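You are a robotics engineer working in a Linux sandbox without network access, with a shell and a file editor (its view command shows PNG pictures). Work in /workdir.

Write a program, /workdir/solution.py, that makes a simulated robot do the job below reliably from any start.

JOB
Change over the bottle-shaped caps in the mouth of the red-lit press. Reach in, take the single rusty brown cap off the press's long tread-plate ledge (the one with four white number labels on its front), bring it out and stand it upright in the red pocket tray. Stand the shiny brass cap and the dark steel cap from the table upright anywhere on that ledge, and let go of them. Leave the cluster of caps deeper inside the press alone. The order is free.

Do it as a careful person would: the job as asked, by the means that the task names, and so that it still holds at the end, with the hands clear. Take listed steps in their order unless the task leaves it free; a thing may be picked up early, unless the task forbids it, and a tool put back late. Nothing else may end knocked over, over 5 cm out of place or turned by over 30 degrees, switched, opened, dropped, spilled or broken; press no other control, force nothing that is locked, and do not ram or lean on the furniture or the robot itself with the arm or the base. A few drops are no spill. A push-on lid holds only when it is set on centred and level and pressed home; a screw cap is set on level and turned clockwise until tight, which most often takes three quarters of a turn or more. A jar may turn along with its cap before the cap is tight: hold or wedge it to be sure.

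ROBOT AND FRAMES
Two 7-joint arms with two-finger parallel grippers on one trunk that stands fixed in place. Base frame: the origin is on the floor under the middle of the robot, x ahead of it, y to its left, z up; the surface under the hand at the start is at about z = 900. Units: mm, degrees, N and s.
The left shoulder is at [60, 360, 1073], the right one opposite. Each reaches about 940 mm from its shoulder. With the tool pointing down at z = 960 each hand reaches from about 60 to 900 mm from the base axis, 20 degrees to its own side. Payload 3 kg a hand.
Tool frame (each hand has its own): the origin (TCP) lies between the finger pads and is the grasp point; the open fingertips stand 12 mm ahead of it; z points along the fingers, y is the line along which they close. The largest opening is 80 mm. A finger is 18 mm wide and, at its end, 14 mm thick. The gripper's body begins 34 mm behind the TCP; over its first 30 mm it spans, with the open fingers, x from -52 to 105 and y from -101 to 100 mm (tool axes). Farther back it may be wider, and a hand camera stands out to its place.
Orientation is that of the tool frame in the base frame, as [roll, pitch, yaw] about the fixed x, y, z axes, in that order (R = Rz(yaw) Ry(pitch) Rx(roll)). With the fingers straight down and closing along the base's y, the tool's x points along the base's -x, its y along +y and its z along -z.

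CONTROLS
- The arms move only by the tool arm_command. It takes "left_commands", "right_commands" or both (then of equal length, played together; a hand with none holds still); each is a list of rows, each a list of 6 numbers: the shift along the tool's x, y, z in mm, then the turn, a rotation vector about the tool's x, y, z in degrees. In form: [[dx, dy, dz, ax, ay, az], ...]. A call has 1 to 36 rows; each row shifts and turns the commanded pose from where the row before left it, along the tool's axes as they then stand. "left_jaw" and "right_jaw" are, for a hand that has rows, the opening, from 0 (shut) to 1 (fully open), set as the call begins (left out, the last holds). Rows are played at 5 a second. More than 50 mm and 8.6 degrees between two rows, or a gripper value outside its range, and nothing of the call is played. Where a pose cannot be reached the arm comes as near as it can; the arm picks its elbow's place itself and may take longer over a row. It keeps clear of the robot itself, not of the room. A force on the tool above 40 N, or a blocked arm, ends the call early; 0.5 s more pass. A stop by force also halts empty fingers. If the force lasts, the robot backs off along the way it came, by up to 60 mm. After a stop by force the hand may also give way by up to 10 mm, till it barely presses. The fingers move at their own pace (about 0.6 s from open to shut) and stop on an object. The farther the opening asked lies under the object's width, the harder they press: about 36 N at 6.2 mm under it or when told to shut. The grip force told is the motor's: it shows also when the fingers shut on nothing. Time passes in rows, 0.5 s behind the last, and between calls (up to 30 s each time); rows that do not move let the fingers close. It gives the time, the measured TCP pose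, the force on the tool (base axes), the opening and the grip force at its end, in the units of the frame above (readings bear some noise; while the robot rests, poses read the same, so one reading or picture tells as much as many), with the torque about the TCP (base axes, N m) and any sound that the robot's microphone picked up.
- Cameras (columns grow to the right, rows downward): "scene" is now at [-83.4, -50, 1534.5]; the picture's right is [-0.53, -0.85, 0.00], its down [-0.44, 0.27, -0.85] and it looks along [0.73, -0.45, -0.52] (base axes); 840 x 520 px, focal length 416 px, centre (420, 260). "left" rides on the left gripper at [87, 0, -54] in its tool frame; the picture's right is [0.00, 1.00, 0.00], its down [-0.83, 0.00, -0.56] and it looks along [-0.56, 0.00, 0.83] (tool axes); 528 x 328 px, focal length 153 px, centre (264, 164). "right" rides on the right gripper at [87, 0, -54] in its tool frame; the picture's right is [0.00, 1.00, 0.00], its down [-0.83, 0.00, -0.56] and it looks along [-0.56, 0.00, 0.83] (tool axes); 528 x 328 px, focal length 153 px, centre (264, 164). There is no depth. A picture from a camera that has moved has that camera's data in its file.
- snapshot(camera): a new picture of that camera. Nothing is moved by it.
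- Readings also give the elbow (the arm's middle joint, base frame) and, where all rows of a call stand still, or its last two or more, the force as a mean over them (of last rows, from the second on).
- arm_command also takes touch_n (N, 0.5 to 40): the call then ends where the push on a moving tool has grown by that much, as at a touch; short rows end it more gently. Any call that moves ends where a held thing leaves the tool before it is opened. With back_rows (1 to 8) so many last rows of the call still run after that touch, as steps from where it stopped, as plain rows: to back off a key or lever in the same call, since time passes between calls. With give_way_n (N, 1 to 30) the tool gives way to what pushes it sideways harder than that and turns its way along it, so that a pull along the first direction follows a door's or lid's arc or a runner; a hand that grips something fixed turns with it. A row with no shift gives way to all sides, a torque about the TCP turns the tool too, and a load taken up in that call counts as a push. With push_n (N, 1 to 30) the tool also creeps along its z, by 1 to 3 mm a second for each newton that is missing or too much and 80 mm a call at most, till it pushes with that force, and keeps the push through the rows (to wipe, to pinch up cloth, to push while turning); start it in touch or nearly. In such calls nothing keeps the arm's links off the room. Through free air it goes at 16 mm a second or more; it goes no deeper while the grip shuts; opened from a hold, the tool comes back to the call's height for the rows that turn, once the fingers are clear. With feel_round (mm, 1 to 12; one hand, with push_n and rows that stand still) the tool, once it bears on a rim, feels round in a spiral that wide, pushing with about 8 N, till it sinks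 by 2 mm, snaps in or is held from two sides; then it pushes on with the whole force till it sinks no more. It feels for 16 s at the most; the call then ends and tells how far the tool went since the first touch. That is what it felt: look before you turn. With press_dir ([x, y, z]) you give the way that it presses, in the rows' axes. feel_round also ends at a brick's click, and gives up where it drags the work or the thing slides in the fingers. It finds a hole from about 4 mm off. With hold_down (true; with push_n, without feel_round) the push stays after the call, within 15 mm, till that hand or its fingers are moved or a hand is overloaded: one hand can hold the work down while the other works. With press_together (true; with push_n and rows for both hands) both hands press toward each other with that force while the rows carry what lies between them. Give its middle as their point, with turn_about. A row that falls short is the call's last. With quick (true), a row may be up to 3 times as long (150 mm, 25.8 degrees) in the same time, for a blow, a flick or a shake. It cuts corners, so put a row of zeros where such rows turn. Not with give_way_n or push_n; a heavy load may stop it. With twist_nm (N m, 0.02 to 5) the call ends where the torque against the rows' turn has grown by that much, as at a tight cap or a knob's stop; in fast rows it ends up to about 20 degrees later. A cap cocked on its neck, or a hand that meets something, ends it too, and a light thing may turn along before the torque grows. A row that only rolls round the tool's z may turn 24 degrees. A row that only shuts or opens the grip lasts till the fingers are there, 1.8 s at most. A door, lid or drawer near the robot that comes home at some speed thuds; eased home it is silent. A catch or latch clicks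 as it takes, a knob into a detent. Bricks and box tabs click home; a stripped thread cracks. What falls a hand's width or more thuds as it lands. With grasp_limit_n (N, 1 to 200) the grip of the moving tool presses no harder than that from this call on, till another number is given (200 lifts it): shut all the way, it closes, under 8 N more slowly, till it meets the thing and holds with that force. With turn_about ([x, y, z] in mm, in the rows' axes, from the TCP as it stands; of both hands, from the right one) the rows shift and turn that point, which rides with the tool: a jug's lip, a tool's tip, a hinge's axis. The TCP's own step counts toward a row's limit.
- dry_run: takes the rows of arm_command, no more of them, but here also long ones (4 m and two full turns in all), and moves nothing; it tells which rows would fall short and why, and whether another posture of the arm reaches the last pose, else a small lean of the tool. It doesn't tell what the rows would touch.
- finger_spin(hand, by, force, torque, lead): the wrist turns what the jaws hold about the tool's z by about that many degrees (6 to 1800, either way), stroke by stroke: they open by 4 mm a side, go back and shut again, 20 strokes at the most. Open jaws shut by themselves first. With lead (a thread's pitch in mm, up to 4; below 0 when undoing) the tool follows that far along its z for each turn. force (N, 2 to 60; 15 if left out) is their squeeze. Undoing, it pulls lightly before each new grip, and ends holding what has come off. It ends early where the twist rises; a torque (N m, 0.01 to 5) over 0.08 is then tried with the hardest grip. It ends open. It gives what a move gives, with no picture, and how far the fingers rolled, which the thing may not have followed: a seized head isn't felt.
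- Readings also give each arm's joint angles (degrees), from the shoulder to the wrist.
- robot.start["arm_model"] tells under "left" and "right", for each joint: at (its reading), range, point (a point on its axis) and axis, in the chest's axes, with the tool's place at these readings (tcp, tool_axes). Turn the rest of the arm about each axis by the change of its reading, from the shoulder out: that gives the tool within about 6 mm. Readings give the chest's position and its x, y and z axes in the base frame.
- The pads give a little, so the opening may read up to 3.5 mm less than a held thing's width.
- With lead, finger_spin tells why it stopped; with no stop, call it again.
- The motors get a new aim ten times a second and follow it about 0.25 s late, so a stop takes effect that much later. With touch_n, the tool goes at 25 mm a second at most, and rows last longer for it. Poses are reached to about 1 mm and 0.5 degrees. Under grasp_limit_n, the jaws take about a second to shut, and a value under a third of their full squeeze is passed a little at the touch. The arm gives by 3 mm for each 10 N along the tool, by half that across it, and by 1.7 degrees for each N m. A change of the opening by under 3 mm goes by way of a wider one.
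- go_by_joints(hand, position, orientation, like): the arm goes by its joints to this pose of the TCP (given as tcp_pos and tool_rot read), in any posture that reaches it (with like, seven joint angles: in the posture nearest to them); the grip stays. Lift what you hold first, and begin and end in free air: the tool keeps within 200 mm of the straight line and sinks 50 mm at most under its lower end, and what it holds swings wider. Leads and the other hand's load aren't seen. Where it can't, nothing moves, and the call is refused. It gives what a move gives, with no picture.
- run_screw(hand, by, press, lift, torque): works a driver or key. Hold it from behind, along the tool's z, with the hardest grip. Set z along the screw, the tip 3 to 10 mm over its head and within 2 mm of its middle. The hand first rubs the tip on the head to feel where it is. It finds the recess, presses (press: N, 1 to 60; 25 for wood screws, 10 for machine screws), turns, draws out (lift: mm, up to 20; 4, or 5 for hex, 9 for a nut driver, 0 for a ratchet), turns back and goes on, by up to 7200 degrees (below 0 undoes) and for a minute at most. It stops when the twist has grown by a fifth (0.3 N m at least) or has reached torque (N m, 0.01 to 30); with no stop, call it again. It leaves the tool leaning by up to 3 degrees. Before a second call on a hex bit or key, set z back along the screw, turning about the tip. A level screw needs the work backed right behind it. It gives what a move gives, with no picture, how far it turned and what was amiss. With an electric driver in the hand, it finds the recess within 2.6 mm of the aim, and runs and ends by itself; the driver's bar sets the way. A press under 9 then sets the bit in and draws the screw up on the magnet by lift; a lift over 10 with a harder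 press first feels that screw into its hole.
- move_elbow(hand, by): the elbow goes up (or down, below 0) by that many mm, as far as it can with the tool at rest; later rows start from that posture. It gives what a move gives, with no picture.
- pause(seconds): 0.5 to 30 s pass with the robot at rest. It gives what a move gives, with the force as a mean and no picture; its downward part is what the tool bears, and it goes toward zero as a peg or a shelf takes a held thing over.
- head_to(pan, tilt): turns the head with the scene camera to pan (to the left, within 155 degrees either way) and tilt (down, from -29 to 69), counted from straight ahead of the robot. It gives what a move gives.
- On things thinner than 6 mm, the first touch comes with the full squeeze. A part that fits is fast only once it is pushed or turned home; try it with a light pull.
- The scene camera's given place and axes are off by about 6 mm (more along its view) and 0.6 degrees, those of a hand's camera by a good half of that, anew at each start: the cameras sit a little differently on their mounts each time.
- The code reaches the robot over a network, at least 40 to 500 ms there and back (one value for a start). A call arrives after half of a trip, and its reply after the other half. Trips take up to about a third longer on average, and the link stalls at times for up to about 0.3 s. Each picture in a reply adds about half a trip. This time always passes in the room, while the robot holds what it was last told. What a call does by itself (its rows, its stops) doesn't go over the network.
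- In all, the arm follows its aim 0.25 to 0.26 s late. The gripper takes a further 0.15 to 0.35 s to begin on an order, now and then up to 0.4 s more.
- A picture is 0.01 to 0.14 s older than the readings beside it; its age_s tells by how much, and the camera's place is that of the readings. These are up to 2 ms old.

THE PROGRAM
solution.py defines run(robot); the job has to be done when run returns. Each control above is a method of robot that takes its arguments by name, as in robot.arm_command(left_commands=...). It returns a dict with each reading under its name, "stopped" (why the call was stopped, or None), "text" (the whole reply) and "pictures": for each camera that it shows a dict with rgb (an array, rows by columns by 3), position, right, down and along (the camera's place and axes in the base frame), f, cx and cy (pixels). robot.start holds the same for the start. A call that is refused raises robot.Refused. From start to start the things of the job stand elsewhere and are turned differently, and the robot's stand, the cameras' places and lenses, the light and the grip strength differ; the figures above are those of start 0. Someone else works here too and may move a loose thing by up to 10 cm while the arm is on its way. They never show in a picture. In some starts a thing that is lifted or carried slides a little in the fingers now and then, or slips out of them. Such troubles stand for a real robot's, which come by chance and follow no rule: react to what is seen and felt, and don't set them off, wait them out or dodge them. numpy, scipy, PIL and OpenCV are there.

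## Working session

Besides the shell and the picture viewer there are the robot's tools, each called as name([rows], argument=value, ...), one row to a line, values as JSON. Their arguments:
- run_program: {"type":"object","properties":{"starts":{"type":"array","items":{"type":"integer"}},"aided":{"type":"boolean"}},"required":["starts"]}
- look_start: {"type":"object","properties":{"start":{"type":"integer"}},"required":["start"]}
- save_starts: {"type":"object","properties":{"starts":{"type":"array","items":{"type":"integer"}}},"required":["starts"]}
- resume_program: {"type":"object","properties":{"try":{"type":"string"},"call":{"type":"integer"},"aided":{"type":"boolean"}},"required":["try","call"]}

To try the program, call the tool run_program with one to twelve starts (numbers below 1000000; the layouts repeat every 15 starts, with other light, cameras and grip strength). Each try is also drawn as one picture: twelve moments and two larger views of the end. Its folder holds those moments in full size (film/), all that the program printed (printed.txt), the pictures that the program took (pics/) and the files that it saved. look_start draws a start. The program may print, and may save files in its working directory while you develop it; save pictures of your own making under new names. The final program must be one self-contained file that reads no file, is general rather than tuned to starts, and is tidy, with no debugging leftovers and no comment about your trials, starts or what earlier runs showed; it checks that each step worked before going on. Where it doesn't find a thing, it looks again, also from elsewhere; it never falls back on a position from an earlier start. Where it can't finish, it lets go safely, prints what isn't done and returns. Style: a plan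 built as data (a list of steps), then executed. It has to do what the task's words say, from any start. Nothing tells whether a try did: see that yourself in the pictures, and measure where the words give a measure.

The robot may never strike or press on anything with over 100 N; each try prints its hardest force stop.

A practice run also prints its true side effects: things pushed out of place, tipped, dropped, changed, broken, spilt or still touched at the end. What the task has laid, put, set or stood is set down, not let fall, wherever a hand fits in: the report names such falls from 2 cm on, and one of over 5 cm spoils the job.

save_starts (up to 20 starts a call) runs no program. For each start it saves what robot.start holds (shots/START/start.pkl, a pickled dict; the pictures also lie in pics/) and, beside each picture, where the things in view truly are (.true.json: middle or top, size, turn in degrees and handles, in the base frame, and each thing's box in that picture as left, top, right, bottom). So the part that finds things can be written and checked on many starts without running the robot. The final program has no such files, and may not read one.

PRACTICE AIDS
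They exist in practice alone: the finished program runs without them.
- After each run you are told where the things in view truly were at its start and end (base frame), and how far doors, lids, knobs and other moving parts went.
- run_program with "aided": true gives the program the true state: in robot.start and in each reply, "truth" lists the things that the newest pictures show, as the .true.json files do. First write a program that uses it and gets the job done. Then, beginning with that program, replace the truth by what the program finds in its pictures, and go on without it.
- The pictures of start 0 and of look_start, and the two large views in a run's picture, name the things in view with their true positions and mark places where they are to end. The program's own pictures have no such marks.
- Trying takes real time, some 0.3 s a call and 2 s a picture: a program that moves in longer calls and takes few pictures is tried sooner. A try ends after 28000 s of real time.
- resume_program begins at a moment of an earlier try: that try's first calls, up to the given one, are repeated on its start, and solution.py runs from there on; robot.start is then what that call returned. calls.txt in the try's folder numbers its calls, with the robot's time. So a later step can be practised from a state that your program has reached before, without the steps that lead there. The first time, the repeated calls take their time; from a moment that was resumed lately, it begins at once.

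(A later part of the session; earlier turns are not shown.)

run_program(starts=[501,502,503,504,505,506,507,508,509,510])

```text
start 501: the program ran to its end; ended at 219 s after 109 calls; force stops 0; side effects: none; picture: runs/047_start501/film.png
truly, at the start (base frame, mm): rusty cap middle [905.0, 313.0, 1205.0], turned -112.0 degrees; pocket tray middle [316.0, 320.0, 915.0], turned -90.0 degrees; brass master cap middle [298.0, 488.0, 939.0], turned 33.0 degrees; tread plate ledge top [905.0, 650.0, 1166.0], turned -90.0 degrees; stock steel cap middle [339.0, 584.0, 939.0], turned -177.0 degrees; gauge plunger middle [295.0, -90.0, 1152.0], slid to -0.0 (shut 0.0, open 32.0); parts scale tare button middle [469.0, -155.0, 919.0], slid to -0.0 (shut 0.0, open 2.0)
truly, at the end (base frame, mm): rusty cap middle [348.0, 258.0, 945.0], turned 77.0 degrees; pocket tray middle [316.0, 320.0, 915.0], turned -90.0 degrees; brass master cap middle [876.0, 525.0, 1205.0], turned 164.0 degrees; tread plate ledge top [905.0, 650.0, 1166.0], turned -90.0 degrees; stock steel cap middle [876.0, 374.0, 1205.0], turned -117.0 degrees; right start button middle [535.0, 395.0, 962.0], slid to -0.0 (shut 0.0, open 4.0); scouring sponge middle [496.0, 540.0, 916.0]; pocket tray middle [514.0, 190.0, 915.0], turned -93.0 degrees
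truly, parts that move: gauge plunger slides from 0 (shut) to 32 (open) mm: -0 at the start, -0 to -0 on the way, -0 at the end; parts scale tare button slides from 0 (shut) to 2 (open) mm: -0 at the start, -0 to -0 on the way, -0 at the end; right start button slides from 0 (shut) to 4 (open) mm: -0 at the start, -0 to -0 on the way, -0 at the end; right pin carriage slides from 0 (shut) to 485 (open) mm: 215 at the start, 215 to 215 on the way, 215 at the end; right press ram slides from 0 (shut) to 92 (open) mm: 0.1 at the start, 0.1 to 0.1 on the way, 0.1 at the end; left start button slides from 0 (shut) to 4 (open) mm: -0 at the start, -0 to -0 on the way, -0 at the end
All three caps stand in their places.

start 502: the program ran to its end; ended at 210 s after 110 calls; force stops 0; side effects: none; picture: runs/047_start502/film.png
truly, at the start (base frame, mm): rusty cap middle [872.0, -483.0, 1205.0], turned -59.0 degrees; pocket tray middle [289.0, -480.0, 915.0], turned -90.0 degrees; brass master cap middle [290.0, -297.0, 939.0], turned 167.0 degrees; tread plate ledge top [855.0, -150.0, 1166.0], turned -90.0 degrees; stock steel cap middle [321.0, 18.0, 939.0], turned 143.0 degrees
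truly, at the end (base frame, mm): rusty cap middle [321.0, -544.0, 945.0], turned 166.0 degrees; pocket tray middle [289.0, -480.0, 915.0], turned -90.0 degrees; brass master cap middle [822.0, -176.0, 1205.0], turned -93.0 degrees; tread plate ledge top [855.0, -150.0, 1166.0], turned -90.0 degrees; stock steel cap middle [824.0, -326.0, 1205.0], turned 153.0 degrees; right start button middle [485.0, -405.0, 962.0], slid to -0.0 (shut 0.0, open 4.0); scouring sponge middle [469.0, -260.0, 916.0]; pocket tray middle [487.0, -610.0, 915.0], turned -93.0 degrees
truly, parts that move: right start button slides from 0 (shut) to 4 (open) mm: -0 at the start, -0 to -0 on the way, -0 at the end; gauge plunger slides from 0 (shut) to 32 (open) mm: -0 at the start, -0 to -0 on the way, -0 at the end; parts scale tare button slides from 0 (shut) to 2 (open) mm: -0 at the start, -0 to -0 on the way, -0 at the end; right pin carriage slides from 0 (shut) to 485 (open) mm: 215 at the start, 215 to 215 on the way, 215 at the end; right press ram slides from 0 (shut) to 92 (open) mm: 0.1 at the start, 0.1 to 0.1 on the way, 0.1 at the end; left start button slides from 0 (shut) to 4 (open) mm: -0 at the start, -0 to -0 on the way, -0 at the end
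All three caps stand in their places.

start 503: the program ran to its end; ended at 210 s after 113 calls; force stops 0; side effects: none; picture: runs/047_start503/film.png
truly, at the start (base frame, mm): rusty cap middle [917.0, -368.0, 1205.0], turned -128.0 degrees; pocket tray middle [296.0, -380.0, 915.0], turned -90.0 degrees; brass master cap middle [292.0, -161.0, 939.0], turned -10.0 degrees; tread plate ledge top [905.0, -50.0, 1166.0], turned -90.0 degrees; stock steel cap middle [329.0, 158.0, 939.0], turned -79.0 degrees
truly, at the end (base frame, mm): rusty cap middle [328.0, -444.0, 945.0], turned 52.0 degrees; pocket tray middle [296.0, -380.0, 915.0], turned -90.0 degrees; brass master cap middle [876.0, -149.0, 1205.0], turned 50.0 degrees; tread plate ledge top [905.0, -50.0, 1166.0], turned -90.0 degrees; stock steel cap middle [875.0, -299.0, 1205.0], turned -78.0 degrees; right start button middle [535.0, -305.0, 962.0], slid to -0.0 (shut 0.0, open 4.0); pocket tray middle [494.0, -510.0, 915.0], turned -93.0 degrees; scouring sponge middle [476.0, -160.0, 916.0]
truly, parts that move: gauge plunger slides from 0 (shut) to 32 (open) mm: -0 at the start, -0 to -0 on the way, -0 at the end; right start button slides from 0 (shut) to 4 (open) mm: -0 at the start, -0 to -0 on the way, -0 at the end; parts scale tare button slides from 0 (shut) to 2 (open) mm: -0 at the start, -0 to -0 on the way, -0 at the end; right pin carriage slides from 0 (shut) to 485 (open) mm: 215 at the start, 215 to 215 on the way, 215 at the end; right press ram slides from 0 (shut) to 92 (open) mm: 0.1 at the start, 0.1 to 0.1 on the way, 0.1 at the end; left start button slides from 0 (shut) to 4 (open) mm: -0 at the start, -0 to -0 on the way, -0 at the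 end
All three caps stand in their places.

start 504: the program ran to its end; ended at 376 s after 194 calls; force stops 0; side effects: none; picture: runs/047_start504/film.png
truly, at the start (base frame, mm): rusty cap middle [868.0, -413.0, 1205.0], turned 13.0 degrees; pocket tray middle [338.0, -424.0, 915.0], turned 65.0 degrees; brass master cap middle [342.0, -233.0, 939.0], turned -124.0 degrees; tread plate ledge top [855.0, -100.0, 1166.0], turned -90.0 degrees; stock steel cap middle [360.0, -116.0, 939.0], turned -139.0 degrees
truly, at the end (base frame, mm): rusty cap middle [340.0, -495.0, 945.0], turned -129.0 degrees; pocket tray middle [338.0, -424.0, 915.0], turned 65.0 degrees; brass master cap middle [827.0, -350.0, 1205.0], turned 116.0 degrees; tread plate ledge top [855.0, -100.0, 1166.0], turned -90.0 degrees; stock steel cap middle [826.0, 5.0, 1205.0], turned -163.0 degrees; right start button middle [485.0, -355.0, 962.0], slid to -0.0 (shut 0.0, open 4.0); scouring sponge middle [531.0, -210.0, 916.0]; pocket tray middle [549.0, -560.0, 915.0], turned -93.0 degrees
truly, parts that move: right start button slides from 0 (shut) to 4 (open) mm: -0 at the start, -0 to -0 on the way, -0 at the end; parts scale tare button slides from 0 (shut) to 2 (open) mm: -0 at the start, -0 to -0 on the way, -0 at the end; right pin carriage slides from 0 (shut) to 485 (open) mm: 215 at the start, 215 to 215 on the way, 215 at the end; left start button slides from 0 (shut) to 4 (open) mm: -0 at the start, -0 to -0 on the way, -0 at the end; left pin carriage slides from 0 (shut) to 485 (open) mm: 0 at the start, 0 to 0 on the way, 0 at the end; ring lift switch turns from 0 (shut) to 60 (open) degrees: 0 at the start, 0 to 0 on the way, 0 at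 the end
stand the rusty cap in the tray: the fingers are empty
stand the steel cap on the ledge: the fingers are empty
stand the brass cap on the ledge: the fingers are empty
All three caps stand in their places.

start 505: the program ran to its end; ended at 196 s after 100 calls; force stops 0; side effects: none; picture: runs/047_start505/film.png
truly, at the start (base frame, mm): rusty cap middle [835.0, -330.0, 1205.0], turned -90.0 degrees; pocket tray middle [279.0, -330.0, 915.0], turned -90.0 degrees; brass master cap middle [267.0, -120.0, 939.0], turned -131.0 degrees; tread plate ledge top [855.0, 0.0, 1166.0], turned -90.0 degrees; stock steel cap middle [311.0, 36.0, 939.0], turned 28.0 degrees
truly, at the end (base frame, mm): rusty cap middle [310.0, -392.0, 945.0], turned 124.0 degrees; pocket tray middle [279.0, -330.0, 915.0], turned -90.0 degrees; brass master cap middle [824.0, -99.0, 1205.0], turned -61.0 degrees; tread plate ledge top [855.0, 0.0, 1166.0], turned -90.0 degrees; stock steel cap middle [825.0, -248.0, 1205.0], turned 28.0 degrees; right start button middle [485.0, -255.0, 962.0], slid to -0.0 (shut 0.0, open 4.0); pocket tray middle [477.0, -460.0, 915.0], turned -93.0 degrees; scouring sponge middle [459.0, -110.0, 916.0]
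truly, parts that move: gauge plunger slides from 0 (shut) to 32 (open) mm: -0 at the start, -0 to -0 on the way, -0 at the end; right start button slides from 0 (shut) to 4 (open) mm: -0 at the start, -0 to -0 on the way, -0 at the end; parts scale tare button slides from 0 (shut) to 2 (open) mm: -0 at the start, -0 to -0 on the way, -0 at the end; right pin carriage slides from 0 (shut) to 485 (open) mm: 215 at the start, 215 to 215 on the way, 215 at the end; left start button slides from 0 (shut) to 4 (open) mm: -0 at the start, -0 to -0 on the way, -0 at the end
All three caps stand in their places.

start 506: the program ran to its end; ended at 193 s after 101 calls; force stops 0; side effects: none; picture: runs/047_start506/film.png
truly, at the start (base frame, mm): rusty cap middle [912.0, -269.0, 1205.0], turned 47.0 degrees; pocket tray middle [282.0, -280.0, 915.0], turned -90.0 degrees; brass master cap middle [278.0, -72.0, 939.0], turned -82.0 degrees; tread plate ledge top [905.0, 50.0, 1166.0], turned -90.0 degrees; stock steel cap middle [302.0, 102.0, 939.0], turned 37.0 degrees
truly, at the end (base frame, mm): rusty cap middle [316.0, -343.0, 945.0], turned -119.0 degrees; pocket tray middle [282.0, -280.0, 915.0], turned -90.0 degrees; brass master cap middle [871.0, -48.0, 1205.0], turned -13.0 degrees; tread plate ledge top [905.0, 50.0, 1166.0], turned -90.0 degrees; stock steel cap middle [874.0, -200.0, 1205.0], turned 36.0 degrees; right start button middle [535.0, -205.0, 962.0], slid to -0.0 (shut 0.0, open 4.0); pocket tray middle [480.0, -410.0, 915.0], turned -93.0 degrees; gauge plunger middle [295.0, -690.0, 1152.0], slid to -0.0 (shut 0.0, open 32.0); scouring sponge middle [462.0, -60.0, 916.0]
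truly, parts that move: gauge plunger slides from 0 (shut) to 32 (open) mm: -0 at the start, -0 to -0 on the way, -0 at the end; right start button slides from 0 (shut) to 4 (open) mm: -0 at the start, -0 to -0 on the way, -0 at the end; right pin carriage slides from 0 (shut) to 485 (open) mm: 215 at the start, 215 to 215 on the way, 215 at the end; parts scale tare button slides from 0 (shut) to 2 (open) mm: -0 at the start, -0 to -0 on the way, -0 at the end; left start button slides from 0 (shut) to 4 (open) mm: -0 at the start, -0 to -0 on the way, -0 at the end
All three caps stand in their places.

start 507: the program ran to its end; ended at 211 s after 101 calls; force stops 0; side effects: none; picture: runs/047_start507/film.png
truly, at the start (base frame, mm): rusty cap middle [879.0, -421.0, 1205.0], turned -102.0 degrees; pocket tray middle [377.0, -430.0, 915.0], turned -90.0 degrees; brass master cap middle [347.0, -255.0, 939.0], turned -112.0 degrees; tread plate ledge top [855.0, -100.0, 1166.0], turned -90.0 degrees; stock steel cap middle [406.0, -75.0, 939.0], turned 64.0 degrees; left start button middle [485.0, 155.0, 962.0], slid to -0.0 (shut 0.0, open 4.0); right start button middle [485.0, -355.0, 962.0], slid to -0.0 (shut 0.0, open 4.0)
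truly, at the end (base frame, mm): rusty cap middle [346.0, -494.0, 945.0], turned 103.0 degrees; pocket tray middle [377.0, -430.0, 915.0], turned -90.0 degrees; brass master cap middle [827.0, -201.0, 1205.0], turned -11.0 degrees; tread plate ledge top [855.0, -100.0, 1166.0], turned -90.0 degrees; stock steel cap middle [826.0, -350.0, 1205.0], turned 94.0 degrees; right start button middle [485.0, -355.0, 962.0], slid to -0.0 (shut 0.0, open 4.0); scouring sponge middle [557.0, -210.0, 916.0]; pocket tray middle [575.0, -560.0, 915.0], turned -93.0 degrees
truly, parts that move: left start button slides from 0 (shut) to 4 (open) mm: -0 at the start, -0 to -0 on the way, -0 at the end; right start button slides from 0 (shut) to 4 (open) mm: -0 at the start, -0 to -0 on the way, -0 at the end; gauge plunger slides from 0 (shut) to 32 (open) mm: -0 at the start, -0 to -0 on the way, -0 at the end; parts scale tare button slides from 0 (shut) to 2 (open) mm: -0 at the start, -0 to -0 on the way, -0 at the end; right pin carriage slides from 0 (shut) to 485 (open) mm: 215 at the start, 215 to 215 on the way, 215 at the end; right press ram slides from 0 (shut) to 92 (open) mm: 0.1 at the start, 0.1 to 0.1 on the way, 0.1 at the end; inner right press ram slides from 0 (shut) to 92 (open) mm: 0.1 at the start, 0.1 to 0.1 on the way, 0.1 at the end
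All three caps stand in their places.

start 508: the program ran to its end; ended at 564 s after 253 calls; force stops 0; side effects: none; picture: runs/047_start508/film.png
truly, at the start (base frame, mm): rusty cap middle [867.0, -273.0, 1205.0], turned -105.0 degrees; pocket tray middle [325.0, -280.0, 915.0], turned -90.0 degrees; brass master cap middle [289.0, -107.0, 939.0], turned 159.0 degrees; tread plate ledge top [905.0, 50.0, 1166.0], turned -90.0 degrees; stock steel cap middle [335.0, 203.0, 939.0], turned -154.0 degrees
truly, at the end (base frame, mm): rusty cap middle [357.0, -342.0, 945.0], turned 177.0 degrees; pocket tray middle [325.0, -280.0, 915.0], turned -90.0 degrees; brass master cap middle [873.0, -49.0, 1205.0], turned -18.0 degrees; tread plate ledge top [905.0, 50.0, 1166.0], turned -90.0 degrees; stock steel cap middle [875.0, -201.0, 1205.0], turned -175.0 degrees; right start button middle [535.0, -205.0, 962.0], slid to -0.0 (shut 0.0, open 4.0); pocket tray middle [512.0, -411.0, 915.0], turned -96.0 degrees; gauge plunger middle [295.0, -690.0, 1152.0], slid to -0.0 (shut 0.0, open 32.0); scouring sponge middle [505.0, -60.0, 916.0]
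truly, parts that move: gauge plunger slides from 0 (shut) to 32 (open) mm: -0 at the start, -0 to -0 on the way, -0 at the end; right start button slides from 0 (shut) to 4 (open) mm: -0 at the start, -0 to -0 on the way, -0 at the end; parts scale tare button slides from 0 (shut) to 2 (open) mm: -0 at the start, -0 to -0 on the way, -0 at the end; right pin carriage slides from 0 (shut) to 485 (open) mm: 215 at the start, 215 to 215 on the way, 215 at the end; left start button slides from 0 (shut) to 4 (open) mm: -0 at the start, -0 to -0 on the way, -0 at the end
stand the rusty cap in the tray: the fingers are empty
stand the rusty cap in the tray: the cap slid in the fingers
stand the brass cap on the ledge: the fingers are empty
stand the brass cap on the ledge: the fingers are empty
All three caps stand in their places.

start 509: the program ran to its end; ended at 226 s after 122 calls; force stops 0; side effects: none; picture: runs/047_start509/film.png
truly, at the start (base frame, mm): rusty cap middle [875.0, -361.0, 1205.0], turned 91.0 degrees; pocket tray middle [369.0, -380.0, 915.0], turned -90.0 degrees; brass master cap middle [368.0, -216.0, 939.0], turned -4.0 degrees; tread plate ledge top [855.0, -50.0, 1166.0], turned -90.0 degrees; stock steel cap middle [385.0, -87.0, 939.0], turned 51.0 degrees; right start button middle [485.0, -305.0, 962.0], slid to -0.0 (shut 0.0, open 4.0)
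truly, at the end (base frame, mm): rusty cap middle [338.0, -443.0, 945.0], turned -91.0 degrees; pocket tray middle [369.0, -380.0, 915.0], turned -90.0 degrees; brass master cap middle [825.0, -150.0, 1205.0], turned 72.0 degrees; tread plate ledge top [855.0, -50.0, 1166.0], turned -90.0 degrees; stock steel cap middle [824.0, -299.0, 1205.0], turned 81.0 degrees; right start button middle [485.0, -305.0, 962.0], slid to -0.0 (shut 0.0, open 4.0); pocket tray middle [567.0, -510.0, 915.0], turned -93.0 degrees; scouring sponge middle [549.0, -160.0, 916.0]
truly, parts that move: right start button slides from 0 (shut) to 4 (open) mm: -0 at the start, -0 to -0 on the way, -0 at the end; gauge plunger slides from 0 (shut) to 32 (open) mm: -0 at the start, -0 to -0 on the way, -0 at the end; parts scale tare button slides from 0 (shut) to 2 (open) mm: -0 at the start, -0 to -0 on the way, -0 at the end; right pin carriage slides from 0 (shut) to 485 (open) mm: 215 at the start, 215 to 215 on the way, 215 at the end; right press ram slides from 0 (shut) to 92 (open) mm: 0.1 at the start, 0.1 to 0.1 on the way, 0.1 at the end; left start button slides from 0 (shut) to 4 (open) mm: -0 at the start, -0 to -0 on the way, -0 at the end
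All three caps stand in their places.

start 510: the program ran to its end; ended at 213 s after 101 calls; force stops 0; side effects: none; picture: runs/047_start510/film.png
truly, at the start (base frame, mm): rusty cap middle [953.0, -471.0, 1205.0], turned -89.0 degrees; pocket tray middle [415.0, -480.0, 915.0], turned -90.0 degrees; brass master cap middle [376.0, -324.0, 939.0], turned 42.0 degrees; tread plate ledge top [905.0, -150.0, 1166.0], turned -90.0 degrees; stock steel cap middle [418.0, -185.0, 939.0], turned 136.0 degrees; right start button middle [535.0, -405.0, 962.0], slid to -0.0 (shut 0.0, open 4.0); gauge plunger middle [295.0, -890.0, 1152.0], slid to -0.0 (shut 0.0, open 32.0)
truly, at the end (base frame, mm): rusty cap middle [383.0, -544.0, 945.0], turned 116.0 degrees; pocket tray middle [415.0, -480.0, 915.0], turned -90.0 degrees; brass master cap middle [871.0, -200.0, 1205.0], turned 143.0 degrees; tread plate ledge top [905.0, -150.0, 1166.0], turned -90.0 degrees; stock steel cap middle [872.0, -350.0, 1205.0], turned -165.0 degrees; right start button middle [535.0, -405.0, 962.0], slid to -0.0 (shut 0.0, open 4.0); scouring sponge middle [595.0, -260.0, 916.0]; pocket tray middle [613.0, -610.0, 915.0], turned -93.0 degrees
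truly, parts that move: right start button slides from 0 (shut) to 4 (open) mm: -0 at the start, -0 to -0 on the way, -0 at the end; gauge plunger slides from 0 (shut) to 32 (open) mm: -0 at the start, -0 to -0 on the way, -0 at the end; parts scale tare button slides from 0 (shut) to 2 (open) mm: -0 at the start, -0 to -0 on the way, -0 at the end; right pin carriage slides from 0 (shut) to 485 (open) mm: 215 at the start, 215 to 215 on the way, 215 at the end; right press ram slides from 0 (shut) to 92 (open) mm: 0.1 at the start, 0.1 to 0.1 on the way, 0.1 at the end; left start button slides from 0 (shut) to 4 (open) mm: -0 at the start, -0 to -0 on the way, -0 at the end
All three caps stand in their places.
```

```bash
cd /workdir && cmp solution.py dev/solution_047.py && echo same_as_047; python3 -m py_compile solution.py && echo compiles; wc -l solution.py; grep -nE "truth|open\(|pickle|\.json|imwrite|np\.save|np\.load" solution.py | head
```

```text
same_as_047
compiles
1899 solution.py
```

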